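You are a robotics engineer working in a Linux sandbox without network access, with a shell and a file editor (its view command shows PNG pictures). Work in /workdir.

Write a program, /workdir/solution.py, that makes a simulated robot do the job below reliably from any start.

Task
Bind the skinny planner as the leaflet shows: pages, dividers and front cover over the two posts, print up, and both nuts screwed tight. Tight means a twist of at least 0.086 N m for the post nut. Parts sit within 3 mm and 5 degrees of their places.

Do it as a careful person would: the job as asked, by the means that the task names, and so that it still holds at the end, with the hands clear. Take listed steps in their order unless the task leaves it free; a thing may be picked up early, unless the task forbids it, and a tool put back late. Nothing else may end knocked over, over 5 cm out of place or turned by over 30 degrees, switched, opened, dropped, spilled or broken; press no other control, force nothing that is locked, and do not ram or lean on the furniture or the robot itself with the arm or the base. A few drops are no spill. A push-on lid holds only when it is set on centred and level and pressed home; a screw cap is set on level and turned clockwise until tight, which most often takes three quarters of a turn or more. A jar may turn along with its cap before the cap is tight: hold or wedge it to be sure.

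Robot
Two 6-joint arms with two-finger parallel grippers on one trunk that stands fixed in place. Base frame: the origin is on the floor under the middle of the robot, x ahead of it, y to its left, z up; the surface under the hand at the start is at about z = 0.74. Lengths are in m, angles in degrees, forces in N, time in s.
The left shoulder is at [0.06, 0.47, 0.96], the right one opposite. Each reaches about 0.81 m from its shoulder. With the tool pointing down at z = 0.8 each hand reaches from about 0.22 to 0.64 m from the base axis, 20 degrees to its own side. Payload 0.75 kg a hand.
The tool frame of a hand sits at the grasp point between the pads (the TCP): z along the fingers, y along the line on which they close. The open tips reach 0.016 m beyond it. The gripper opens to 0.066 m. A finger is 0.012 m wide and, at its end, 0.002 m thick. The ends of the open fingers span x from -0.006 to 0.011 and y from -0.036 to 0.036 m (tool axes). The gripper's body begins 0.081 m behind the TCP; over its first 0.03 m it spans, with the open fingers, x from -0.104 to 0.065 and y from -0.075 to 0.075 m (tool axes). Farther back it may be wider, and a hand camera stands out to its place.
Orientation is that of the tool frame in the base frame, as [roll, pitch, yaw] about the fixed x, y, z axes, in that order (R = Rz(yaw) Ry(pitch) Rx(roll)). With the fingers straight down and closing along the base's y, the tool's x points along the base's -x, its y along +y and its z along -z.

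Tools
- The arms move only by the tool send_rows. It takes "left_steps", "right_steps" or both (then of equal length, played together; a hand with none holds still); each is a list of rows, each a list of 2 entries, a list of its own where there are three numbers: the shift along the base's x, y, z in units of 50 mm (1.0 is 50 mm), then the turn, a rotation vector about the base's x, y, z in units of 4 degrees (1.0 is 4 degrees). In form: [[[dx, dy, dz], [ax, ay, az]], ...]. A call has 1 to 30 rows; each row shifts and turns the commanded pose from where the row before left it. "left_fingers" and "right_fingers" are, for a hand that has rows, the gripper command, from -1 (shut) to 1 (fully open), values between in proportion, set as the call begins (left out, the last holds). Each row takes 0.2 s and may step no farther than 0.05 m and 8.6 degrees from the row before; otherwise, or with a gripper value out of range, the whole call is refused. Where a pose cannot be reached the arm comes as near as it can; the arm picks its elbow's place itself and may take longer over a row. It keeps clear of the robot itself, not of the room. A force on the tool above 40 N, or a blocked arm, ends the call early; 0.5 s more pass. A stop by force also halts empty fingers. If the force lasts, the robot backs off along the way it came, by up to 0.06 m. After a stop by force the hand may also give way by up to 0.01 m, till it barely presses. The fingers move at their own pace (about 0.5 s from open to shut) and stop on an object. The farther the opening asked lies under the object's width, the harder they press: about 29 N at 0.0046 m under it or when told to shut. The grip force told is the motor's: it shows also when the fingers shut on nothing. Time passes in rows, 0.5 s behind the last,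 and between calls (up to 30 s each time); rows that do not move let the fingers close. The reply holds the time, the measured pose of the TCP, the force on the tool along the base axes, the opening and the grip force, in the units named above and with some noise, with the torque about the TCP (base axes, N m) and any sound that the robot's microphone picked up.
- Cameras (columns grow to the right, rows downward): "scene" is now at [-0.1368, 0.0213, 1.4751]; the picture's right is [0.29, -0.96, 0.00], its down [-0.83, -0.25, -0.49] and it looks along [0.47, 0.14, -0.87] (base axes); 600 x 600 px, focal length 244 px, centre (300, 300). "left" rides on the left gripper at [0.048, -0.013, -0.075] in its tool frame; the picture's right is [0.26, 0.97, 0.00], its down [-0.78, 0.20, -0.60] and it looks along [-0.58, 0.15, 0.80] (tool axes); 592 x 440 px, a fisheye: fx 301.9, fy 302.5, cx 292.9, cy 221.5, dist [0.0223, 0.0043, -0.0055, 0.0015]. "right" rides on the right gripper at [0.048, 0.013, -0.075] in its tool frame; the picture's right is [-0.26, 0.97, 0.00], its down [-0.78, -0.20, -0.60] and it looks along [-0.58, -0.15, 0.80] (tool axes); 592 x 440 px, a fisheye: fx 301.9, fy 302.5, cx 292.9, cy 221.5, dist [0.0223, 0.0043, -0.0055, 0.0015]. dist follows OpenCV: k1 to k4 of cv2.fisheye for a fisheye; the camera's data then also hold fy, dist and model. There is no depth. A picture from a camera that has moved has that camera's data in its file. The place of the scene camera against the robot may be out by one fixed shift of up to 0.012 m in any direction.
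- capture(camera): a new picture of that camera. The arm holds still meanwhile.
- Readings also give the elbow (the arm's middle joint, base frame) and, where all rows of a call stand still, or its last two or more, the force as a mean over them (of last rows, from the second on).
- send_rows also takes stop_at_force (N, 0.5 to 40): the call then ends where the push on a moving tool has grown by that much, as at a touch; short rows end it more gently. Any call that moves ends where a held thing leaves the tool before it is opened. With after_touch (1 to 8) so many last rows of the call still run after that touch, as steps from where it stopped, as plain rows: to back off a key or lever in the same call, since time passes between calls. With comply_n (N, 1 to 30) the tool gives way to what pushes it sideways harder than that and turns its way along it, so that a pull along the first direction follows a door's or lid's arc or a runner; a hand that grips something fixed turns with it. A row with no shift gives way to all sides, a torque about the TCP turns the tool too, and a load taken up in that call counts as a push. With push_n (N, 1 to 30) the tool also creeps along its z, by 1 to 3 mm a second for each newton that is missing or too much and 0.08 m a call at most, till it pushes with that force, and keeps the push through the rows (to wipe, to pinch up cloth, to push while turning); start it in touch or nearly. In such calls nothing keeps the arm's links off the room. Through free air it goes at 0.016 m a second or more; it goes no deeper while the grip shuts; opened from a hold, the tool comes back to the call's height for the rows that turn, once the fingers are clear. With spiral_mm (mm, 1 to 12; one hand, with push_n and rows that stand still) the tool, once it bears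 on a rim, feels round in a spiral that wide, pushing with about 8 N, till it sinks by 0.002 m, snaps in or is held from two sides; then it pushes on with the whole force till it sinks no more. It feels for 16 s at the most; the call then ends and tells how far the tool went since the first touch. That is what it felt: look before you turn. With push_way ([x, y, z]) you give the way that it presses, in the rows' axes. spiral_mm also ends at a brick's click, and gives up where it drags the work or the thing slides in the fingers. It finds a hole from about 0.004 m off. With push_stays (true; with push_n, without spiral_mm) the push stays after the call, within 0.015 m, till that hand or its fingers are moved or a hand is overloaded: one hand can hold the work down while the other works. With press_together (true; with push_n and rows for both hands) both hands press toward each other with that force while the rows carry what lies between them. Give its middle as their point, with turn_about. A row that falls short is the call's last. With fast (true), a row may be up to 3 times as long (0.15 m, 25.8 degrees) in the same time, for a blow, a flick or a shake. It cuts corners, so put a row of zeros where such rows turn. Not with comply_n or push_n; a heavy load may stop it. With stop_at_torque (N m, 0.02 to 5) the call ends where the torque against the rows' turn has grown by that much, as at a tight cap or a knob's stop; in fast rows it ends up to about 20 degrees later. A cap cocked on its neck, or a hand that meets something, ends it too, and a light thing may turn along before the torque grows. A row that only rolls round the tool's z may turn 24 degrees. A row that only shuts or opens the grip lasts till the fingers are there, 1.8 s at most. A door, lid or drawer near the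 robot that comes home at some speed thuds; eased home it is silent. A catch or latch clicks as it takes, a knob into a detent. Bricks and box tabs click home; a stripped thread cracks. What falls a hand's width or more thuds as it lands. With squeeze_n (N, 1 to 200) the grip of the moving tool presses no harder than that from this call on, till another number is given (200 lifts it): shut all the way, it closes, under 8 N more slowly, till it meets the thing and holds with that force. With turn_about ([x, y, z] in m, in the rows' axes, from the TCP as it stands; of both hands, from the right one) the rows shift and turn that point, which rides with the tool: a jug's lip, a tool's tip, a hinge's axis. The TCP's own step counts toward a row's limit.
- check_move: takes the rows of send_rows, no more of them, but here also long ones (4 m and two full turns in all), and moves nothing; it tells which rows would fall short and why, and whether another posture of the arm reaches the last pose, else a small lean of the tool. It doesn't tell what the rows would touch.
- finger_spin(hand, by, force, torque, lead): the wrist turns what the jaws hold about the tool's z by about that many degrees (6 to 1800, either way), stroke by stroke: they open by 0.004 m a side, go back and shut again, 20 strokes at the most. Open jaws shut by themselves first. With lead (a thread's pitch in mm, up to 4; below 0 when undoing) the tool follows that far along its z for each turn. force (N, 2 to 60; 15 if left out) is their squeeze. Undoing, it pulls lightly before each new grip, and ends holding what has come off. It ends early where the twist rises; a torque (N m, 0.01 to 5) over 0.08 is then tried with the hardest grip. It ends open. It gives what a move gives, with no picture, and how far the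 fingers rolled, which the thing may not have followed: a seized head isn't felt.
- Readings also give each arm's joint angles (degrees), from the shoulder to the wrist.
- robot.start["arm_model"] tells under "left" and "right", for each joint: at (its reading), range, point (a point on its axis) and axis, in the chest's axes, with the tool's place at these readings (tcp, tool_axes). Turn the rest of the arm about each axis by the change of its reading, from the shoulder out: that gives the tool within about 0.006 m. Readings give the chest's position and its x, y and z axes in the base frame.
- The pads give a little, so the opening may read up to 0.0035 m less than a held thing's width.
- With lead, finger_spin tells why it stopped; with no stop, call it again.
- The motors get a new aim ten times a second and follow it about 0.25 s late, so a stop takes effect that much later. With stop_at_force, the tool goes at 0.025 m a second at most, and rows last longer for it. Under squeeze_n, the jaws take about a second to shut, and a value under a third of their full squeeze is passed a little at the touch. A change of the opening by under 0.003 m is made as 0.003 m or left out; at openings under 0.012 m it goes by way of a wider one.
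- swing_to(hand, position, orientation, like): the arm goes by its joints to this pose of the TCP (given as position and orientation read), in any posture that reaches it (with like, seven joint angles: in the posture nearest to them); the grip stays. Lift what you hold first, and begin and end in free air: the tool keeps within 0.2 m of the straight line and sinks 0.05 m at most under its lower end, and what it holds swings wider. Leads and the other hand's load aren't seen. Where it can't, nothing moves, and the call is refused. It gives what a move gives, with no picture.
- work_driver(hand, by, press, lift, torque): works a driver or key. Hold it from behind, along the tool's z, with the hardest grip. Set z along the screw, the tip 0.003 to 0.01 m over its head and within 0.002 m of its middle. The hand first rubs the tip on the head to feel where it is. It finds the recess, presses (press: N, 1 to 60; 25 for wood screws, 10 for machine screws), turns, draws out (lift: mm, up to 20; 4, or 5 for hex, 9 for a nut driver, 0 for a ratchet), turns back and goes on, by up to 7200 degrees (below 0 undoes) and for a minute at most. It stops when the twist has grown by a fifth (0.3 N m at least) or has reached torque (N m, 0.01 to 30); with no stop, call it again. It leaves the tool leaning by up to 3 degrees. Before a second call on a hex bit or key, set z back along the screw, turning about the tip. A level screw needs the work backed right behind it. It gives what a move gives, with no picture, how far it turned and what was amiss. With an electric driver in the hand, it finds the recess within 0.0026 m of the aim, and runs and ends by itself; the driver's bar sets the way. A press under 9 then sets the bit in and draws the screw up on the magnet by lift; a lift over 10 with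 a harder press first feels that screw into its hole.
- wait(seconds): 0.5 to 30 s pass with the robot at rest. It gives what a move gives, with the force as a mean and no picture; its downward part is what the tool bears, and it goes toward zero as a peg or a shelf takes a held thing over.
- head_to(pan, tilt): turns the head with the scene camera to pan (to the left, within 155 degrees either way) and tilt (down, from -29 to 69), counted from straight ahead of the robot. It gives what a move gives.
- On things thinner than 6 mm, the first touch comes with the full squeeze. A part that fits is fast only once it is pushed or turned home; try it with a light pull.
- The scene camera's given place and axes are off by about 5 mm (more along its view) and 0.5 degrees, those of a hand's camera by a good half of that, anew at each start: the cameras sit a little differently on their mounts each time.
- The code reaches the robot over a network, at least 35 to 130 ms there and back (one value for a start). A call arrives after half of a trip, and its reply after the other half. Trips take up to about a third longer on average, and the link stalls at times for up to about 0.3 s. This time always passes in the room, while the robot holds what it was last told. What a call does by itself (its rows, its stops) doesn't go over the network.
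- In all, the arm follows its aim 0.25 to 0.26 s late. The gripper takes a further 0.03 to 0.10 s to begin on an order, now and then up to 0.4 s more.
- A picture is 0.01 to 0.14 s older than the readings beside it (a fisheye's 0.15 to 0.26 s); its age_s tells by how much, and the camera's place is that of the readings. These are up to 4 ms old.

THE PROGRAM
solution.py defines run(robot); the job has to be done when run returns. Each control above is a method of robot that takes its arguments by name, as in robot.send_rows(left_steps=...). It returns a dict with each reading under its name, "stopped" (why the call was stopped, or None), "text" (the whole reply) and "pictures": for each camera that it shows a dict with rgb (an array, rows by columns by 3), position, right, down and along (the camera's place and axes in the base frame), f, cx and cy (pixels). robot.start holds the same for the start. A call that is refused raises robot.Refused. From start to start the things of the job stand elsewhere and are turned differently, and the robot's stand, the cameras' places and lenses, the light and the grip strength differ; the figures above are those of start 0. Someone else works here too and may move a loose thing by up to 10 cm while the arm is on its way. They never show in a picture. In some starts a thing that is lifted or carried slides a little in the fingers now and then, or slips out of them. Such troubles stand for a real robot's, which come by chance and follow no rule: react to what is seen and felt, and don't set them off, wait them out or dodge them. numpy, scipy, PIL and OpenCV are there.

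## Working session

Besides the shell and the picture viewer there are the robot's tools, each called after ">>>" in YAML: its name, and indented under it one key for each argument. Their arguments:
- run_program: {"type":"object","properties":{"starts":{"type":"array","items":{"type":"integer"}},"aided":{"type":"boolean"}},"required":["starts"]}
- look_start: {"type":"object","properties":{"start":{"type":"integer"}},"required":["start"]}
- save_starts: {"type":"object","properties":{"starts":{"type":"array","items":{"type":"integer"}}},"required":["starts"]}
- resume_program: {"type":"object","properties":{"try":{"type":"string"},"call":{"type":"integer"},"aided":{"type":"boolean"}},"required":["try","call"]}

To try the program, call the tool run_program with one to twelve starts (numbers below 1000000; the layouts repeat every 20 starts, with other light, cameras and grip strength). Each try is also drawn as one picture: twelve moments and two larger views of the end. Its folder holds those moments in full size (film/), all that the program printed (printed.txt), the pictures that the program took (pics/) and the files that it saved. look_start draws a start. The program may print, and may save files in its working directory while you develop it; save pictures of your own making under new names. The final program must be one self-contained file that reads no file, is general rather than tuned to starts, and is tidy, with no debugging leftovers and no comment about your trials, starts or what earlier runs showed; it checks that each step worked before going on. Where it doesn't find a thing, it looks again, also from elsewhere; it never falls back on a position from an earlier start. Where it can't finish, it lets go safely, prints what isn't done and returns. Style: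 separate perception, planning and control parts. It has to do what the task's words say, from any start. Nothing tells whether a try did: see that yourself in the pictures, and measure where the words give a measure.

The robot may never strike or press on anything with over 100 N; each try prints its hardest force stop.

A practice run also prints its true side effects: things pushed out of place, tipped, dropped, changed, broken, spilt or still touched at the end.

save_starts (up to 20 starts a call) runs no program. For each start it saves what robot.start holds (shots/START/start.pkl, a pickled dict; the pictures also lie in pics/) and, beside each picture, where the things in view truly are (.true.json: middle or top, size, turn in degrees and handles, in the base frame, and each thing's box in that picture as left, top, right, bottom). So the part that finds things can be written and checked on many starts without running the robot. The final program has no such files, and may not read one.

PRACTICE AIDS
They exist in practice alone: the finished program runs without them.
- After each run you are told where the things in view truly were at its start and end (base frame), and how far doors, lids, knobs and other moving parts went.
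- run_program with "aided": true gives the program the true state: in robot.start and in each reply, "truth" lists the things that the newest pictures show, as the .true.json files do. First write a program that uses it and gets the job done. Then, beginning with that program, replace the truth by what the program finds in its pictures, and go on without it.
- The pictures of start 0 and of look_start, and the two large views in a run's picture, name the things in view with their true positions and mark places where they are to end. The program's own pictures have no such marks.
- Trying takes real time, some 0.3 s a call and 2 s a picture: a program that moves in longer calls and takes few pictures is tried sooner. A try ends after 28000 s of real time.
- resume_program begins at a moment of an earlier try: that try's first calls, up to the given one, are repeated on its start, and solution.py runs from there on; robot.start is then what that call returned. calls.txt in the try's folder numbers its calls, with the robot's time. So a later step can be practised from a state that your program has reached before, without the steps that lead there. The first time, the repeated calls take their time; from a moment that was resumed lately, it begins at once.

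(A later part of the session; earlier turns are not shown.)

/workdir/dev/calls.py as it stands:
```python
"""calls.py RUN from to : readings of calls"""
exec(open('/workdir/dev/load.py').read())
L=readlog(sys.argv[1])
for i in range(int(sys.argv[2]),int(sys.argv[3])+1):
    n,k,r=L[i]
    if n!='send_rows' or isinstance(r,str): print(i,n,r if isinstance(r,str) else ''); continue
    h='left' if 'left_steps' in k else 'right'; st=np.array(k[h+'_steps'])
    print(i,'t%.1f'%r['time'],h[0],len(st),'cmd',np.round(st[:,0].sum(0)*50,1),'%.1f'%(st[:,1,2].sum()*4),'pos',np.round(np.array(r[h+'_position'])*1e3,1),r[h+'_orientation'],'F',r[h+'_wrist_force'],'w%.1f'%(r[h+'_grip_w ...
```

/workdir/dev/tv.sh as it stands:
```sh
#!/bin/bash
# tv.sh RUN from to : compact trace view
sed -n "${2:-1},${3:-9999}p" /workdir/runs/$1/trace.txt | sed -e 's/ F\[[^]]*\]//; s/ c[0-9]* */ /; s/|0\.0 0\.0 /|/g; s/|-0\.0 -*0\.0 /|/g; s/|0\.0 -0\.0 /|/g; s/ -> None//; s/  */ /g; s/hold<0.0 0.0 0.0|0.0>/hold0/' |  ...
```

View /workdir/runs/028_start611/film.png

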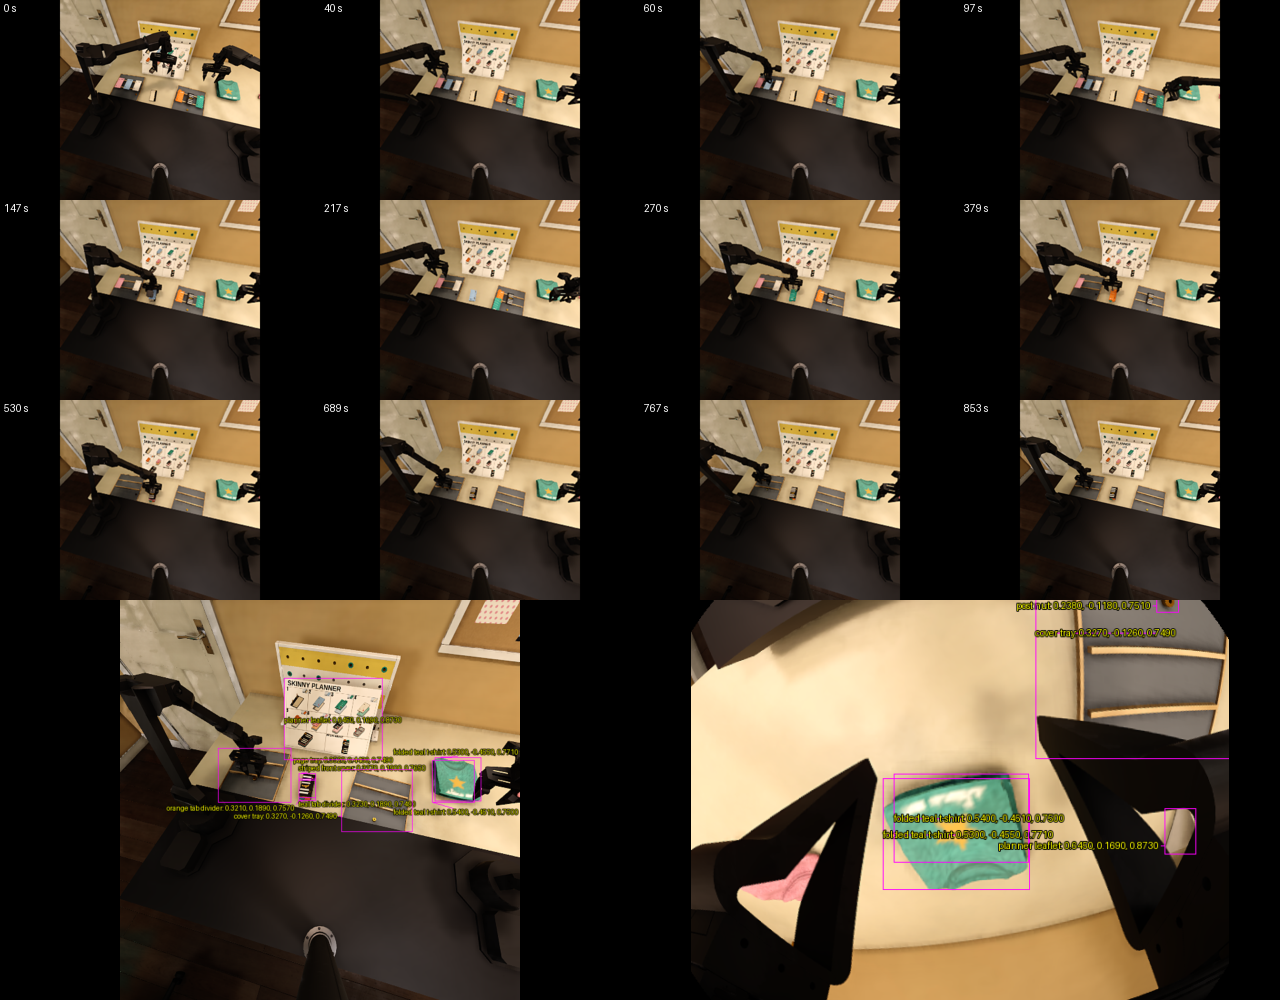

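```bash
cd /workdir && c=$(grep "passed its limit" runs/028_start611/trace.txt | head -1 | awk '{print substr($2,2)}'); python dev/calls.py 028_start611 $((c-5)) $((c+1)) | cut -c1-150; echo; n=$(grep -n "> fit_nut 1" runs/028_start604/trace.txt | head -1 | cut -d: -f1); dev/tv.sh 028_start604 $((n)) $((n+90)) 230
```

```text
348 capture 
349 t571.4 l 3 cmd [0. 0. 0.] 0.0 pos [303.1 433.4 814.4] [180.0, 1.3, 178.4] F [2.4, 0.4, -0.5] w50.7 
350 t572.9 l 4 cmd [  0.3   1.4 -23.8] 0.2 pos [304.1 433.1 791. ] [-179.9, 1.4, 178.4] F [0.0, -1.0, 3.7] w50.7 
351 t574.5 l 5 cmd [  0.1   0.2 -12.8] -0.0 pos [304.2 433.5 779.3] [-179.5, 1.4, 178.3] F [1.9, -1.7, 4.5] w50.7 
352 t577.2 l 10 cmd [ -0.5  -2.7 -14.5] 0.3 pos [318.1 437.4 774. ] [-179.8, 4.0, 178.7] F [2.4, 6.5, 33.2] w52.0 
353 t578.8 l 10 cmd [-8.4 -2.  -5.4] -0.2 pos [317.8 437.6 774.5] [-179.9, 3.4, 177.4] F [-3.1, 0.0, 5.1] w50.7 stopped in row 6 (left hand): the forc
354 t580.1 l 3 cmd [0. 0. 0.] 0.0 pos [319.2 438.1 774.7] [179.8, 3.7, 177.5] F [-0.3, 1.7, 3.1] w65.8 

1208.8 p156 > fit_nut 1
1208.8 p156 > make_room 
1208.8 p156 > has_nut 1
1208.8 p156 = has_nut -> False 
1217.5 p156 = choose_leg nut <274.7 -137.3 756.0|0.0> <460.2 147.6 785.0|88.1> [] False -> leg 2.7 right hold<1.5 0.0 0.0|0.0> <274.7 -137.3 756.0|60.0>-><335.0 30.0 750.0|60.0> relay (5s cpu)
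1221.2 p158 = sight_nuts <274.7 -137.3 756.0|60.0> 0.11 -> [<273.7 -139.0 754.8|60.0>] 
1235.3 p158 = pick nut leg 2.7 right hold<1.5 0.0 0.0|0.0> <273.3 -139.3 756.0|60.0>-><335.0 30.0 750.0|60.0> relay toolT<273.1 -136.4 818.5|0.3 0.8 59.5> w13.9 gripT<0.8 0.0 8.9|0.0> 
1238.3 p159 TRUE postnut(343,29,794|187,t1)
1238.3 p160 = sight_held nut <338.1 26.5 798.4|-0.9 0.3 60.0> -> fit 0.81 <338.9 28.2 798.5|-0.9 0.3 60.0> 
1238.3 p160 = look_with_load -> . toolT<338.4 27.3 807.3|-0.9 0.3 60.0> w13.9 gripT<-1.1 -0.2 8.8|-0.0> 
1238.3 p160 > put_down <335.0 30.0 750.0|60.0>
1246.9 p160 = lower_and_let_go <335.0 30.0 750.0|60.0> 0.001 toolT<340.1 33.7 820.6|-0.4 -1.3 60.2> w66.0 
1251.3 p160 = choose_leg nut <335.0 30.0 750.0|60.0> <460.2 147.6 785.0|88.1> [<273.3 -139.3 756.0|60.0>] False -> leg 0.2 left hold<1.5 0.0 0.0|0.0> <335.0 30.0 750.0|-60.0>-><460.2 147.6 785.0|88.1> last 
1255.5 p161 TRUE postnut(343,33,745|188,t0)
1255.5 p162 = sight_nuts <335.0 30.0 750.0|-60.0> 0.11 -> [<341.9 29.7 747.5|-60.0>] 
1266.9 p162 = pick nut leg 0.2 left hold<1.5 0.0 0.0|0.0> <341.2 30.4 750.0|-60.0>-><460.2 147.6 785.0|88.1> last toolT<340.6 29.7 816.0|-0.1 0.5 -59.5> w13.9 gripT<0.9 0.0 8.7|0.0> 
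1266.9 p162 > set_nut 1
1272.8 p163 TRUE postnut(447,181,815|-21,t3)
1272.8 p164 TRUE postnut(409,199,772|-53,t0) postnut(447,181,815|-21,t3)
1272.8 p164 = sight_held nut <446.2 176.6 819.7|1.7 1.1 88.0> -> fit 0.70 <446.3 178.0 819.8|1.7 1.1 88.0> 
1272.8 p164 = look_with_load -> . toolT<446.5 177.6 828.4|1.7 1.1 88.0> w13.9 gripT<-0.5 -0.0 8.5|0.0> 
1272.8 p164 = sight_stack front cover <421.2 158.1 767.0|-42.1> -> fit 1.00 <421.3 157.8 766.6|-0.0 -0.3 -42.1> 
1272.8 p164 = sight_posts <421.1 157.8 775.0|-42.1> -> fit 0.96 <422.4 157.8 775.0|-42.1> 
1293.1 p164 = set_on left T<461.4 146.8 791.5|88.2> err [-1.3 0.5 -0. -0. 0.2 -0.2] 
1295.9 p164 = wiggle left z791.3 
1298.7 p165 TRUE backcove(410,193,806|-43,t1) notepage(410,192,794|-43,t1) tealtab(413,190,798|-44,t1) weekpage(409,194,802|-44,t1) orantab(413,189,806|-43,t1) montpage(409,193,810|-43,t1) strifron(409,193,814|-43,t1) postnut(449,
1298.7 p166 = sight_held nut <448.4 179.2 832.5|-0.6 0.3 88.1> -> fit 0.83 <448.3 179.8 830.5|-0.6 0.3 88.1> 
1298.7 p166 = look_with_load -> . toolT<448.3 178.7 841.1|-0.6 0.3 88.1> w13.6 gripT<-1.2 -0.2 10.6|0.0> 
1298.7 p166 = sight_stack front cover <421.1 157.8 767.0|-42.1> (5s cpu)
1305.4 p167 TRUE backcove(404,188,791|-43,t1) notepage(403,188,779|-43,t1) tealtab(407,185,783|-44,t1) weekpage(403,189,787|-44,t1) orantab(407,184,791|-43,t1) montpage(403,188,795|-43,t1) strifron(403,188,799|-43,t1) postnut(443,
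1305.4 p167 = sight_held nut <441.4 175.0 815.2|-0.3 0.2 87.9> -> fit 0.80 <441.4 175.1 815.0|-0.3 0.2 87.9> 
1305.4 p167 = look_with_load -> . toolT<441.5 173.9 825.8|-0.3 0.2 87.9> w13.6 gripT<-1.3 -0.2 10.7|-0.0> 
1305.4 p167 = sight_stack front cover <421.1 157.8 767.0|-42.1> (5s cpu)
1312.2 p168 TRUE backcove(409,193,807|-42,t0) notepage(408,192,795|-42,t0) tealtab(412,190,799|-43,t0) weekpage(408,193,803|-43,t0) orantab(412,189,807|-42,t0) montpage(408,193,811|-42,t0) strifron(408,193,815|-42,t0) postnut(448,
1312.2 p169 = sight_held nut <447.1 180.0 831.1|-0.0 0.1 88.4> -> fit 0.86 <447.1 180.0 831.1|-0.0 0.1 88.4> 
1312.2 p169 = look_with_load -> . toolT<447.3 178.7 841.9|-0.0 0.1 88.4> w13.6 gripT<-1.4 -0.2 10.8|-0.0> 
1312.2 p169 = sight_stack front cover <421.1 157.8 767.0|-42.1> (6s cpu)
1319.3 p170 TRUE backcove(407,190,791|-43,t1) notepage(406,189,779|-43,t1) tealtab(410,187,783|-44,t1) weekpage(406,191,787|-44,t1) orantab(410,186,791|-43,t1) montpage(406,190,795|-43,t1) strifron(406,190,799|-43,t1) postnut(446,
1319.3 p171 = sight_held nut <444.8 176.6 814.7|-0.3 0.2 87.7> -> fit 0.85 <444.8 176.6 814.6|-0.3 0.2 87.7> 
1319.3 p171 = look_with_load -> . toolT<444.9 175.3 825.5|-0.3 0.2 87.7> w13.6 gripT<-1.4 -0.3 10.9|-0.0> 
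1319.3 p171 = sight_stack front cover <421.1 157.8 767.0|-42.1> (5s cpu)
1326.4 p172 TRUE backcove(408,191,808|-42,t1) notepage(407,191,796|-42,t1) tealtab(411,188,800|-43,t1) weekpage(407,192,804|-43,t1) orantab(411,187,808|-42,t1) montpage(407,191,812|-42,t1) strifron(407,191,816|-42,t1) postnut(447,
1326.4 p173 = sight_held nut <446.1 178.2 831.7|88.5> -> fit 0.86 <446.2 178.2 831.7|88.5> 
1326.4 p173 = look_with_load -> . toolT<446.3 176.8 842.6|88.5> w13.6 gripT<-1.4 -0.2 10.9|-0.0> 
1326.4 p173 = sight_stack front cover <421.1 157.8 767.0|-42.1> (5s cpu)
1333.4 p174 TRUE backcove(408,192,790|-43,t1) notepage(407,191,778|-43,t1) tealtab(411,189,782|-44,t1) weekpage(407,193,786|-44,t1) orantab(411,188,790|-43,t1) montpage(407,192,794|-43,t1) strifron(407,192,798|-43,t1) postnut(447,
1333.4 p175 = sight_held nut <445.7 179.0 813.5|-0.2 0.2 88.0> -> fit 0.86 <445.7 179.0 813.4|-0.2 0.2 88.0> 
1333.4 p175 = look_with_load -> . toolT<445.8 177.6 824.4|-0.2 0.2 88.0> w13.6 gripT<-1.5 -0.2 11.0|-0.0> 
1333.4 p175 = sight_stack front cover <421.1 157.8 767.0|-42.1> (5s cpu)
1333.4 p175 ! set_nut Setback the nut didn't go onto its post
1333.4 p175 ! fit_nut Setback the nut didn't go onto its post
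1333.4 p175 PRINT Setback: the nut didn't go onto its post.
1344.8 p175 > put_down <341.2 30.4 750.0|-60.0>
1354.3 p175 = lower_and_let_go <341.2 30.4 750.0|-60.0> 0.001 toolT<341.4 22.2 808.3|-0.4 -1.1 -60.5> w65.7 
1354.3 p175 > fit_nut 1
1354.3 p175 > find front cover
1359.1 p176 TRUE backcove(387,48,757|180,t0) notepage(388,49,745|180,t0) tealtab(383,48,749|179,t0) weekpage(389,48,753|179,t0) orantab(382,49,757|180,t0) montpage(388,49,761|180,t0) strifron(388,49,765|180,t0) postnut(351,30,776|
1359.1 p176 = spot_sheets front cover 0.767 [0.12, 0.62, -0.45, 0.85] 0.55 False -> [<402.8 56.2 767.0|179.9>] (3s cpu)
1359.1 p176 > overview <402.8 56.2 767.0|179.9>
1365.6 p177 TRUE postnut(423,29,772|169,t0) postnut(351,30,776|193,t0)
1365.6 p177 = overview -> . 
1365.6 p177 = spot_sheets front cover 0.767 [0.2028, 0.6028, -0.1438, 0.2562] 0.55 False -> [<385.8 46.1 767.0|179.4>] 
1369.9 p178 TRUE postnut(423,29,772|169,t0) postnut(351,30,776|193,t0)
1369.9 p179 TRUE postnut(423,29,772|169,t0) postnut(351,30,776|193,t0)
1369.9 p179 = sight_sheet front cover <385.8 46.1 767.0|179.4> -> fit 0.97 <386.4 46.1 767.0|-0.2 -0.2 179.5> 
1369.9 p179 = find -> <386.5 46.1 767.0|179.5> 
1369.9 p179 > make_room 
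1369.9 p179 > has_nut 1
1369.9 p179 = has_nut -> False 
1369.9 p179 = choose_leg nut <341.2 30.4 750.0|-60.0> <350.3 28.0 785.0|70.3> [] False (9s cpu)
1381.3 p180 TRUE postnut(423,29,772|169,t0) postnut(351,30,776|193,t0)
1381.3 p181 TRUE postnut(423,29,772|169,t0) postnut(351,30,776|193,t0)
1381.3 p181 = sight_nuts <341.2 30.4 750.0|-60.0> 0.11 -> [<438.3 27.9 758.4|-60.0>] 
1381.3 p181 > overview <341.2 30.4 750.0|-60.0>
1384.8 p182 TRUE postnut(423,29,772|169,t0) postnut(351,30,776|193,t0)
1384.8 p182 = overview -> . 
1384.8 p182 = spot_tray [<362.9 -124.9 750.0|6.8>, <362.9 -124.9 750.0|1.8>, <362.9 -124.9 750.0|11.8>, <362.9 -124.9 750.0|-3.2>, <362.9 -124.9 750.0|16.8>] -> <366.3 -129.7 750.0|6.2> 
1384.8 p182 = spot_nuts 0.756 [0.1412, 0.5412, -0.1696, 0.2304] -> [<357.2 27.2 756.0|0.0>, <429.2 26.0 756.0|0.0>, <322.4 34.4 756.0|0.0>] 
1388.4 p183 TRUE postnut(423,29,772|169,t0) postnut(351,30,776|193,t0)
1388.4 p184 TRUE postnut(423,29,772|169,t0) postnut(351,30,776|193,t0)
1388.4 p184 = sight_nuts <322.4 34.4 756.0|0.0> 0.11 -> [<439.6 26.4 758.9|0.0>] 
1393.0 p185 TRUE postnut(423,29,772|169,t0) postnut(351,30,776|193,t0)
1393.0 p185 = spot_nuts 0.756 [0.12, 0.62, -0.45, 0.85] -> [<376.8 38.4 756.0|0.0>] 
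1393.0 p185 > overview <376.8 38.4 756.0|0.0>
1397.3 p186 TRUE postnut(423,29,772|169,t0) postnut(351,30,776|193,t0)
1397.3 p187 TRUE postnut(423,29,772|169,t0) postnut(351,30,776|193,t0)
1397.3 p187 = overview -> . 
1397.3 p187 = spot_tray [<366.3 -129.7 750.0|6.2>, <366.3 -129.7 750.0|1.2>, <366.3 -129.7 750.0|11.2>, <366.3 -129.7 750.0|-3.8>, <366.3 -129.7 750.0|16.2>] -> <365.6 -129.7 750.0|6.1> 
1397.3 p187 = spot_nuts 0.756 [0.1768, 0.5768, -0.1616, 0.2384] -> [<431.2 26.8 756.0|0.0>, <355.6 26.8 756.0|0.0>, <323.2 34.0 756.0|0.0>, <379.6 46.0 756.0|0.0>] 
1400.5 p188 TRUE postnut(423,29,772|169,t0) postnut(351,30,776|193,t0)
1400.5 p188 = sight_nuts <323.2 34.0 756.0|0.0> 0.11 -> [<432.0 26.4 766.0|0.0>] 
```

```bash
cd /workdir && n=$(grep -n "PRINT Setback" runs/028_start607/trace.txt | head -1 | cut -d: -f1); dev/tv.sh 028_start607 $((n-6)) $((n+8)) 230; c=$(grep "PRINT Setback" runs/028_start607/trace.txt | head -1 | awk '{print substr($2,2)}'); python dev/calls.py 028_start607 $((c-6)) $((c)) | cut -c1-150; echo; n=$(grep -n "PRINT Setback" runs/028_start601/trace.txt | head -1 | cut -d: -f1); dev/tv.sh 028_start601 $((n-20)) $((n+30)) 250
```

```text
 313.8 p61 = note_if_bound month pages <449.9 242.1 763.5|-9.9> -> True 
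 313.8 p61 > bind_sheet front cover
 313.8 p61 = choose_leg front cover <388.9 35.3 761.0|-5.1> <449.9 242.1 778.0|-9.9> [] False -> leg 0.1 left hold0 <388.9 35.3 761.0|-5.1>-><449.9 242.1 778.0|-9.9> last 
 316.8 p62 = sight_sheet front cover <388.9 35.3 761.0|-5.1> -> fit 0.93 <391.6 27.1 760.4|0.1 -0.3 -5.7> 
 326.3 p62 ! pick Setback the fingers didn't get down round the front cover
 326.3 p62 ! bind_sheet Setback the fingers didn't get down round the front cover
 326.3 p62 PRINT Setback: the fingers didn't get down round the front cover.
 326.3 p62 > bind_sheet front cover
 326.3 p62 = choose_leg front cover <391.4 27.0 760.7|-5.7> <449.9 242.1 778.0|-9.9> [] False -> leg 0.1 left hold0 <391.4 27.0 760.7|-5.7>-><449.9 242.1 778.0|-9.9> last 
 329.4 p63 TRUE strifron(385,27,759|-4,t0)
 329.4 p63 = sight_sheet front cover <391.4 27.0 760.7|-5.7> -> fit 0.91 <388.4 24.4 760.5|0.1 -0.3 -4.1> 
 342.1 p63 = pick front cover leg 0.1 left hold0 <388.3 24.3 760.7|-4.1>-><449.9 242.1 778.0|-9.9> last toolT<386.7 23.9 816.6|0.0 0.2 -4.2> w55.5 gripT<0.5 0.0 8.3|0.0> 
 342.1 p63 > thread_sheet 
 344.2 p64 TRUE strifron(461,161,809|-7,t1)
 344.2 p64 = sight_held front cover <462.1 157.9 808.3|0.3 -0.4 -9.8> -> fit 0.97 <465.3 157.7 810.8|0.1 -0.9 -7.5> 
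211 t316.8 l 11 cmd [ -69.9 -205.6  -20. ] 5.0 pos [384.4  39.2 807.3] [178.4, -0.8, 173.5] F [-7.6, 11.1, 1.8] w66.0 
212 capture 
213 t318.3 l 3 cmd [0. 0. 0.] 0.0 pos [384.5  39.1 807.3] [178.4, -0.8, 173.6] F [-7.6, 9.5, 1.7] w66.0 
214 t319.7 l 4 cmd [  9.8  -6.7 -13.9] -0.9 pos [392.   33.8 793.2] [178.8, 0.7, 173.4] F [-9.9, 11.1, 1.8] w66.0 
215 t321.2 l 5 cmd [ -2.   -1.4 -13. ] -0.2 pos [391.9  32.7 781.5] [179.0, 0.4, 173.1] F [-6.5, 10.0, 2.8] w66.0 
216 t323.8 l 10 cmd [ -4.7   4.8 -19.9] 0.9 pos [402.2  39.5 774.6] [179.0, 0.9, 174.2] F [6.0, -2.9, 12.1] w65.1 
217 t326.3 l 10 cmd [-6.9 -3.6 -4.9] -0.5 pos [400.8  39.  774.5] [179.1, 0.6, 174.3] F [-0.5, 8.0, 17.8] w64.8 

 437.4 p57 > bind_sheet front cover
 437.4 p57 = choose_leg front cover <370.9 -26.8 761.0|3.3> <429.0 231.6 778.0|-146.7> [] False -> leg 0.9 left hold0 <370.9 -26.8 761.0|3.3>-><429.0 231.6 778.0|-146.7> last 
 444.0 p59 = sight_sheet front cover <370.9 -26.8 761.0|3.3> -> fit 0.92 <361.4 -45.1 761.3|-0.1 -0.0 2.2> 
 444.0 p59 = choose_leg front cover <361.4 -44.9 761.1|2.2> <429.0 231.6 778.0|-146.7> [] True -> leg 1.5 left hold<0.0 0.0 0.0|0.0 -7.5 0.0> <361.4 -44.9 761.1|2.2>-><429.0 231.6 778.0|-146.7> last 
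 446.6 p60 = sight_sheet front cover <361.4 -44.9 761.1|2.2> -> fit 0.95 <361.2 -45.0 761.4|-0.3 0.1 2.1> 
 484.9 p60 = pick front cover leg 1.5 left hold<0.0 0.0 0.0|0.0 -7.5 0.0> <361.2 -44.8 761.2|2.1>-><429.0 231.6 778.0|-146.7> last toolT<358.7 -46.3 821.7|0.6 -7.2 1.8> w55.1 gripT<-2.1 0.0 8.2|0.0 -7.5 0.0> 
 484.9 p60 > thread_sheet 
 492.3 p61 TRUE strifron(374,299,821|214,t1)
 492.3 p61 = sight_held front cover <366.8 292.0 820.2|0.7 0.7 -146.5> -> fit 0.99 <366.3 291.4 821.8|0.1 0.6 -146.7> 
 492.3 p61 = look_with_load -> . toolT<368.4 293.1 828.4|0.7 -6.8 -146.6> w55.1 gripT<-2.8 -0.2 6.6|0.6 -7.4 0.1> 
 492.3 p61 = sight_stack month pages <429.0 231.6 764.0|-146.7> -> fit 0.85 <428.7 232.8 763.9|-146.6> 
 492.3 p61 = sight_posts <428.7 232.7 775.0|-146.6> -> fit 0.98 <428.0 233.5 775.0|-146.5> 
 514.9 p61 = set_on left T<430.2 235.2 782.6|0.6 -7.4 -146.4> err [-2.1 0.8 -2.4 0.1 0.6 0.3] 
 514.9 p62 TRUE strifron(434,243,773|215,t1)
 514.9 p62 = sight_held front cover <425.7 234.2 773.9|-0.4 -0.5 -146.1> -> fit 0.94 <425.7 234.3 773.9|-0.4 -0.4 -146.0> 
 514.9 p62 = look_with_load -> . toolT<427.9 236.0 780.4|0.1 -7.9 -145.9> w55.1 gripT<-2.7 -0.2 6.5|0.5 -7.4 0.1> 
 520.1 p62 = lower_and_let_go <428.0 233.5 767.0|-146.5> 0.0025 toolT<436.1 233.3 825.2|0.6 -6.9 -147.8> w66.0 
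 520.1 p63 TRUE strifron(441,241,772|214,t15)
 520.1 p63 = sight_sheet front cover <428.0 233.5 767.0|-146.5> -> fit 1.00 <431.5 231.9 773.6|15.1 0.0 -147.1> (5s cpu)
 520.1 p63 ! bind_sheet Setback the front cover doesn't lie flat on the planner
 520.1 p63 PRINT Setback: the front cover doesn't lie flat on the planner.
 520.1 p63 > bind_sheet front cover
 520.1 p63 = choose_leg front cover <428.0 233.5 767.0|-146.5> <428.7 232.7 778.0|-146.6> [] False -> leg 3.0 left hold<0.0 0.0 0.0|180.0> <428.0 233.5 767.0|-146.5>-><428.7 232.7 778.0|-146.6> last (13s cpu)
 546.6 p64 = sight_sheet front cover <428.0 233.5 767.0|-146.5> -> fit 1.00 <431.1 232.5 773.4|15.2 0.2 -147.1> (5s cpu)
 546.6 p64 = choose_leg front cover <431.1 232.5 773.4|15.2 0.2 -147.1> <428.7 232.7 778.0|-146.6> [] True -> leg 4.4 left hold<0.0 0.0 0.0|0.0 7.5 0.0> <431.1 232.5 773.4|15.2 0.2 -147.1>-><428.7 232.7 778.0|-146.6> last (18s cpu)
 578.4 p65 = sight_sheet front cover <431.1 232.5 773.4|15.2 0.2 -147.1> -> fit 1.00 <431.9 232.6 773.9|15.0 0.0 -147.1> 
 590.9 p65 ! pick Setback the fingers didn't close on the front cover
 590.9 p65 ! bind_sheet Setback the fingers didn't close on the front cover
 590.9 p65 PRINT Setback: the fingers didn't close on the front cover.
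 595.4 p65 > bind_sheet front cover
 595.4 p65 = choose_leg front cover <431.9 232.6 773.9|15.0 0.0 -147.1> <428.7 232.7 778.0|-146.6> [] False -> leg 3.4 left hold<0.0 0.0 0.0|180.0> <431.9 232.6 773.9|15.0 0.0 -147.1>-><428.7 232.7 778.0|-146.6> last (14s cpu)
 617.4 p66 TRUE backcove(448,226,757|214,t0) notepage(448,228,745|214,t0) tealtab(443,224,749|214,t0) weekpage(448,228,753|214,t0) orantab(443,224,757|214,t0) montpage(447,227,761|214,t0) strifron(448,228,765|214,t0)
 617.4 p67 = sight_sheet front cover <431.9 232.6 773.9|15.0 0.0 -147.1> -> fit 1.00 <438.9 219.4 766.7|0.0 0.1 -146.7> 
 617.4 p67 = choose_leg front cover <438.9 219.4 766.7|0.0 0.1 -146.7> <428.7 232.7 778.0|-146.6> [] True -> leg 3.1 left hold<0.0 0.0 0.0|180.0> <438.9 219.4 766.7|0.0 0.1 -146.7>-><428.7 232.7 778.0|-146.6> last (13s cpu)
 633.5 p68 = sight_sheet front cover <438.9 219.4 766.7|0.0 0.1 -146.7> -> fit 1.00 <438.8 219.0 766.4|0.2 0.0 -146.7> 
 633.5 p68 = sight_posts <438.8 219.0 774.4|-146.7> -> fit 0.82 <439.1 218.4 774.4|-147.6> 
 633.5 p68 = note_if_bound front cover <438.8 219.0 766.4|0.2 0.0 -146.7> -> True 
 633.5 p68 > fit_nut 0
 633.5 p68 > make_room 
 633.5 p68 > has_nut 0
 633.5 p68 = has_nut -> False 
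 633.5 p68 = choose_leg nut <283.4 516.9 756.0|0.0> <479.0 223.4 785.0|98.2> [] False -> leg 0.2 left hold<1.5 0.0 0.0|0.0> <283.4 516.9 756.0|0.0>-><479.0 223.4 785.0|98.2> last 
 637.5 p69 = sight_nuts <283.4 516.9 756.0|0.0> 0.11 -> [<281.3 517.6 754.8|0.0>] 
 653.3 p69 = pick nut leg 0.2 left hold<1.5 0.0 0.0|0.0> <280.9 517.4 756.0|0.0>-><479.0 223.4 785.0|98.2> last toolT<288.1 516.9 819.5|-0.0 -0.3 -0.4> w13.9 gripT<2.2 0.0 8.4|0.0> 
 653.3 p69 > set_nut 0
 658.5 p70 TRUE postnut(467,257,799|169,t2)
 658.5 p70 = sight_held nut <458.2 248.2 803.6|0.5 -1.0 98.1> -> fit 0.86 <457.9 248.2 803.5|0.5 -1.0 98.1> 
 658.5 p70 = look_with_load -> . toolT<458.0 250.2 812.1|0.5 -1.0 98.1> w13.9 gripT<2.1 -0.2 8.6|-0.0> 
 658.5 p70 = sight_stack front cover <438.8 219.0 767.0|-146.7> -> fit 0.99 <438.8 218.6 766.7|0.2 -0.1 -146.6> 
 658.5 p70 = sight_posts <438.7 218.7 775.0|-146.6> -> fit 1.00 <438.7 217.6 775.0|-146.6> 
 672.9 p70 = set_on left T<478.8 224.2 791.6|98.1> err [ 0.6 -1.4 1. -0.2 -0.4 0.1] 
```

```bash
cd /workdir && n=$(grep -n "PRINT Setback: the fingers didn't close on the nut" runs/028_start601/trace.txt | head -1 | cut -d: -f1); dev/tv.sh 028_start601 $((n-8)) $((n+30)) 230 | grep -v "> make_room\|has_nut\|> fit_nut\|! fit_nut\|PRINT"; c=$(grep "PRINT Setback: the fingers didn't close on the nut" runs/028_start601/trace.txt | head -1 | awk '{print substr($2,2)}'); python dev/calls.py 028_start601 $((c-14)) $((c)) | cut -c1-150; echo;  n=$(grep -n "PRINT Setback" runs/028_start600/trace.txt | head -1 | cut -d: -f1); dev/tv.sh 028_start600 $((n-16)) $((n-1)) 230
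```

```text
1229.9 p112 = choose_leg nut <282.8 -24.0 756.0|0.0> <413.2 245.1 785.0|96.2> [] False -> leg 0.2 left hold<1.5 0.0 0.0|0.0> <282.8 -24.0 756.0|-60.0>-><413.2 245.1 785.0|96.2> last 
1236.9 p114 = sight_nuts <282.8 -24.0 756.0|-60.0> 0.11 -> [<273.5 -39.1 754.1|-60.0>] 
1236.9 p114 = choose_leg nut <273.2 -38.3 756.0|-60.0> <413.2 245.1 785.0|96.2> [] True -> leg 0.3 left hold<1.5 0.0 0.0|0.0> <273.2 -38.3 756.0|-60.0>-><413.2 245.1 785.0|96.2> last 
1239.2 p116 = sight_nuts <273.2 -38.3 756.0|-60.0> 0.11 -> [<273.3 -38.9 754.1|-60.0>] 
1259.4 p116 ! pick Setback the fingers didn't close on the nut
1264.2 p116 = choose_leg nut <272.8 -38.4 756.0|-60.0> <413.2 245.1 785.0|96.2> [] False -> leg 0.3 left hold<1.5 0.0 0.0|0.0> <272.8 -38.4 756.0|-90.0>-><413.2 245.1 785.0|96.2> last 
1266.8 p117 TRUE postnut(320,-115,751|229,t0)
1266.8 p117 = sight_nuts <272.8 -38.4 756.0|-90.0> 0.11 -> [<305.2 -123.2 754.2|-90.0>] 
1280.5 p117 = choose_leg nut <304.6 -121.4 756.0|-90.0> <413.2 245.1 785.0|96.2> [] True -> leg 3.8 right hold<1.5 0.0 0.0|0.0> <304.6 -121.4 756.0|60.0>-><275.0 30.0 756.0|60.0> relay (6s cpu)
1284.0 p119 = sight_nuts <304.6 -121.4 756.0|60.0> 0.11 -> [<316.9 -106.4 753.4|60.0>] 
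1299.9 p119 = choose_leg nut <315.9 -107.4 756.0|60.0> <413.2 245.1 785.0|96.2> [] True -> leg 3.9 right hold<1.5 0.0 0.0|0.0> <315.9 -107.4 756.0|0.0>-><275.0 30.0 756.0|60.0> relay (8s cpu)
1303.7 p121 = sight_nuts <315.9 -107.4 756.0|0.0> 0.11 -> [<316.4 -107.4 753.3|0.0>] 
1316.9 p121 ! pick Setback the fingers didn't get down round the nut
1340.5 p121 = choose_leg nut <315.3 -107.1 756.0|0.0> <413.2 245.1 785.0|96.2> [] False -> leg 3.9 right hold<1.5 0.0 0.0|0.0> <315.3 -107.1 756.0|0.0>-><275.0 -30.0 756.0|60.0> relay (8s cpu)
1344.2 p122 TRUE postnut(323,-116,751|230,t0) covetray(363,-38,749|3,t0)
1344.2 p123 = sight_nuts <315.3 -107.1 756.0|0.0> 0.11 -> [<318.9 -107.9 755.3|0.0>] 
1385.2 p123 = pick nut leg 3.9 right hold<1.5 0.0 0.0|0.0> <318.5 -107.8 756.0|0.0>-><275.0 -30.0 756.0|60.0> relay toolT<314.2 -105.6 815.9|-0.5 0.8 -0.0> w12.2 gripT<-1.5 0.0 6.3|0.0> 
1388.6 p124 TRUE postnut(278,-34,800|-89,t4) covetray(362,-48,749|4,t0)
1388.6 p125 = sight_held nut <270.6 -31.3 805.0|2.4 1.2 61.0> 
1388.6 p125 = look_with_load -> . toolT<270.2 -32.7 811.3|2.4 1.2 61.0> w12.2 gripT<-1.5 0.0 6.3|0.0> 
1388.6 p125 > put_down <275.0 -30.0 756.0|60.0>
1397.4 p125 = lower_and_let_go <275.0 -30.0 756.0|60.0> 0.001 toolT<277.5 -26.2 819.0|-0.1 -0.7 59.6> w66.0 
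1401.4 p125 = choose_leg nut <275.0 -30.0 756.0|60.0> <413.2 245.1 785.0|96.2> [<318.5 -107.8 756.0|0.0>] False -> leg 0.3 left hold<1.5 0.0 0.0|0.0> <275.0 -30.0 756.0|-60.0>-><413.2 245.1 785.0|96.2> last 
1406.0 p126 TRUE postnut(284,-32,751|269,t0)
1406.0 p126 = sight_nuts <275.0 -30.0 756.0|-60.0> 0.11 -> [<270.8 -38.2 753.9|-60.0>] 
690 capture 
691 capture 
692 check_move 
693 t1239.2 l 4 cmd [-15.1 -14.6   0.5] 1.5 pos [284.7 -40.6 814.4] [177.6, 2.2, 123.6] F [-5.6, 14.0, 1.0] w65.7 
694 capture 
695 capture 
696 t1241.3 l 3 cmd [0. 0. 0.] 0.0 pos [284.7 -40.7 814.3] [177.5, 1.8, 123.6] F [-6.1, 14.2, 1.4] w50.8 
697 t1242.9 l 5 cmd [ -1.9   3.1 -31. ] -1.0 pos [283.5 -40.  787.2] [177.6, 1.7, 123.4] F [0.8, -1.0, 3.6] w50.8 
698 t1244.3 l 4 cmd [  1.2  -0.1 -11.8] -0.2 pos [282.3 -39.7 774.8] [177.8, 2.0, 123.2] F [1.3, -1.0, 2.9] w50.8 
699 t1246.9 l 10 cmd [ -0.2  -0.8 -13.5] 0.8 pos [284.7 -39.4 759.6] [177.7, 1.9, 123.6] F [-1.0, 5.2, 4.0] w50.8 
700 t1249.7 l 11 cmd [-0.5 -0.9  1.3] -0.3 pos [284.6 -42.3 759.8] [177.5, 2.0, 122.9] F [2.2, -2.6, 3.9] w50.5 
701 t1252.4 l 11 cmd [-0.3  0.6  0.8] 0.1 pos [282.5 -39.9 761. ] [177.7, 1.6, 123.2] F [-1.7, 7.1, 1.9] w50.8 
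702 t1255.2 l 11 cmd [ 0.5 -0.4  0.3] -0.0 pos [284.2 -42.6 761.1] [177.6, 2.1, 122.9] F [1.3, 0.3, 3.4] w50.8 
703 t1258.0 l 11 cmd [-0.1  0.7  0.3] 0.1 pos [283.9 -40.8 762.8] [177.7, 2.0, 123.3] F [1.2, 0.4, 3.0] w50.8 
704 t1259.4 l 3 cmd [0. 0. 0.] 0.0 pos [282.8 -40.3 760.9] [177.7, 1.9, 123.4] F [2.6, -2.3, 1.8] w0.0 

 248.9 p66 = sight_held teal divider <350.3 250.2 776.4|0.1 0.2 69.6> -> fit 0.96 <350.5 250.2 777.4|2.2 0.3 69.5> 
 248.9 p66 = look_with_load -> . toolT<350.0 249.0 783.3|-110.4> w55.1 gripT<-1.4 0.2 5.9|2.1 0.3 -179.8> 
 252.3 p67 TRUE tealtab(258,265,812|69,t0)
 252.3 p68 = sight_held teal divider <262.5 258.8 813.6|-0.4 0.2 69.4> -> fit 0.91 <262.5 258.8 813.6|-0.3 0.3 69.3> 
 252.3 p68 = look_with_load -> . toolT<261.8 257.7 819.5|2.5 0.0 -110.5> w55.1 gripT<-1.3 0.2 5.9|2.3 0.3 -179.8> 
 252.3 p68 = sight_stack note pages <351.1 251.4 748.0|69.7> -> fit 0.84 <350.7 251.8 748.0|69.6> 
 252.3 p68 = sight_posts <350.7 251.8 775.0|69.6> -> fit 0.85 <351.1 251.8 775.0|69.4> 
 266.4 p68 = set_on left T<350.4 250.6 781.9|2.3 0.3 -110.4> err [-4.1 1.9 -5. 0.6 1.1 0.2] 
 266.4 p69 TRUE backcove(340,255,757|70,t0) notepage(339,255,745|70,t0) tealtab(341,260,771|70,t6)
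 266.4 p70 = sight_held teal divider <346.6 253.3 770.9|1.2 -0.1 69.6> -> fit 0.96 <346.1 253.4 773.3|6.1 0.1 69.6> 
 266.4 p70 = look_with_load -> . toolT<346.0 252.0 776.9|1.0 0.4 -110.2> w53.7 gripT<-1.3 0.0 3.6|7.1 0.5 -179.7> 
 269.8 p71 TRUE tealtab(260,266,820|69,t0)
 269.8 p72 = sight_held teal divider <264.9 259.4 821.6|-0.5 0.4 69.0> -> fit 0.93 <264.9 259.4 821.6|-0.4 0.5 68.9> 
 269.8 p72 = look_with_load -> . toolT<264.4 258.1 825.1|7.6 0.1 -110.8> w53.7 gripT<-1.4 -0.0 3.5|7.2 0.6 -179.7> 
 269.8 p72 ! thread_sheet Setback the teal divider sits askew between the fingers
 269.8 p72 ! bind_sheet Setback the teal divider sits askew between the fingers
```

```bash
cd /workdir && grep -n "def levers" -A8 src/f_model.py; grep -n "def finger_ends" -A8 src/*.py; grep -n "def fit_edges" -A48 src/c_fit.py; sed -n 126,150p src/b_edges.py
```

```text
68:    def levers(self, angles):
69-        return self.chain.forward(angles)[1][2]
70-
71-    def forward(self, angles):
72-        return self.chain.forward(angles + self.errors[:6] + self.errors[6:12] * self.levers(angles))
73-
74-    def tool(self, angles):
75-        return self.forward(angles)[0]
76-
src/b_edges.py:186:def finger_ends(opening):
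src/b_edges.py-187-    """The corners of both fingers' ends, in the tool frame."""
src/b_edges.py-188-    return np.vstack([finger_corners(opening, side)[1:4] for side in (1, -1)]) * MM
src/b_edges.py-189-
src/b_edges.py-190-
src/b_edges.py-191-def finger_edges(opening):
src/b_edges.py-192-    edges = []
src/b_edges.py-193-    for side in (1, -1):
src/b_edges.py-194-        up_inside, far, near, outside, up_outside = finger_corners(opening, side)
94:def fit_edges(picture, edges, place, spread, reaches):
95-    """Moves `place` (by about `spread` at most) till the edges lie on those in the picture.
96-
97-    A seventh unknown is how far bright areas bloom into dark ones.
98-    """
99-    guess = inverse(picture.pose) @ place
100-    prior = np.diag(np.r_[spread, 0.3] ** -2.0)
101-    state = np.zeros(7)
102-    for reach in reaches:
103-        in_camera = guess @ nudge(state)
104-        points = edge_points(edges, in_camera)
105-        found, across, polarity, clear, visible = seek_edges(picture, points, edges, in_camera, reach)
106-        if clear.sum() < 8:
107-            return Fit(place, guess, 0.0, np.zeros((6, 6)))
108-
109-        def misses(x):
110-            pixels = picture.project(carry(guess @ nudge(x), points[clear]))
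111-            return ((pixels - found[clear]) * across[clear]).sum(1) + x[6] * polarity[clear]
112-
113-        miss, slope = jacobian(misses, state, [1e-5] * 3 + [1e-4] * 3 + [1e-3])
114-        step = np.zeros(7)
115-        for scale in reach / np.array([1, 2, 3, 5, 6]):
116-            weight = 0.25 / scale ** 2 / (1 + ((miss + slope @ step) / scale) ** 2) ** 2
117-            normal = (slope.T * weight) @ slope
118-            step = -np.linalg.solve(normal + prior, (slope.T * weight) @ miss + prior @ state)
119-        state = state + step
120-    support = (np.abs(miss + slope @ step) < 0.7).sum() / max(visible.sum(), len(edges) / 2)
121-    return Fit(place @ nudge(state), guess @ nudge(state), support, normal[:6, :6])
122-
123-
124-def best_fit(picture, edges, places, spread, reaches):
125-    fits = [fit_edges(picture, edges, place, spread, reaches) for place in places]
126-    return max(fits, key=lambda fit: fit.support)
127-
128-
THREAD_ANGLE, THREAD_LENGTH = 6 * 360 * DEG, 4.2 * MM

# A tray's frame is turned like the sheets in its slots. Its floor, rims and rails are boxes,
# given by their middle, length and width in millimetres and by the height of their top.
TRAY_EDGES = outline_edges(box(-136, 136, -126, 126), polarity=-1, trim=5, pitch=5)
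TRAY_SLOTS = [shift(15 * MM, y * MM) for y in (-86, 0, 86)]
TRAY_BOXES = ([(0, 0, 280, 260, TRAY_FLOOR_Z)]
              + [(x, 0, 4, 260, TRAY_RIM_Z) for x in (-138, 138)]
              + [(0, y, 280, 4, TRAY_RIM_Z) for y in (-128, 128)]
              + [(x, 0, 9, 234, RAIL_Z) for x in (-25, 55)])


def post_edges(post, eye):
    """The outline of a post's chamfered top as seen from `eye`, in a frame level with that top."""
    radius, top_radius, chamfer = 2.55, 1.6, 1.8
    away = (post - eye)[:2] / eye[2]
    bearing = np.arctan2(away[1], away[0])
    edges = []
    for angle in bearing + np.linspace(-80, 80, 13) * DEG:
        out = np.array([np.cos(angle), np.sin(angle), 0])
        shoulder_shows = radius - chamfer * (away @ out[:2]) > top_radius
        point = out * radius - [0, 0, chamfer] if shoulder_shows else out * top_radius
        edges.append([*(post + point * MM), -out[1], out[0], 0, *out, 0, 0])
    for angle in bearing + np.array([-90, 90]) * DEG:
        out = np.array([np.cos(angle), np.sin(angle), 0])
```

```bash
cd /workdir && cat dev/mont.py | head -20; ls runs/028_start611/pics | sed -n '196,206p'; python - <<'E'
import cv2,glob,numpy as np
def pic(run,p):
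    fs=sorted(f for f in glob.glob(f'runs/{run}/pics/*.png') if not f.split('/')[-1].startswith('000_'))
    return cv2.imread(fs[p-1])
ims=[pic('028_start611',100),pic('028_start611',101),pic('028_start601',117),pic('028_start601',121)]
cv2.imwrite('m.png',np.vstack([np.hstack(ims[:2]),np.hstack(ims[2:])]))
E
```

```text
"""mont.py RUN cols scale p p p  (p = capture count column of trace.txt)"""
import sys,glob,os
from PIL import Image, ImageDraw
def pics(run):
    d=run if os.path.isdir(run) else '/workdir/runs/'+run
    fs=sorted(glob.glob(d+'/pics/*.png'),key=lambda f:int(os.path.basename(f).split('_')[0]))
    return [None]+[f for f in fs if not os.path.basename(f).startswith('000_')]
def mont(files,out='m.png',cols=3,scale=1.0,crop=None,labels=None):
    ims=[Image.open(f).convert('RGB') for f in files]
    if crop: ims=[i.crop(crop) for i in ims]
    w,h=max(i.width for i in ims),max(i.height for i in ims); w=int(w*scale);h=int(h*scale)
    W=Image.new('RGB',(cols*w,((len(ims)+cols-1)//cols)*h))
    for k,(i,f) in enumerate(zip(ims,labels or files)):
        i=i.resize((int(i.width*scale),int(i.height*scale)),Image.LANCZOS); ImageDraw.Draw(i).text((3,3),f.split('/')[-1],fill=(255,255,0))
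        W.paste(i,((k%cols)*w,(k//cols)*h))
    W.save(out)
if __name__=='__main__':
    if os.path.exists('/workdir/m.png'): os.remove('/workdir/m.png')
    P=pics(sys.argv[1]); cols=int(sys.argv[2]); sc=float(sys.argv[3])
    mont([P[int(n)] for n in sys.argv[4:]],'/workdir/m.png',cols,sc,labels=['p'+n for n in sys.argv[4:]])
368_left.png
376_left.json
376_left.png
380_left.json
380_left.png
381_left.json
381_left.png
384_left.json
384_left.png
387_left.json
387_left.png
```

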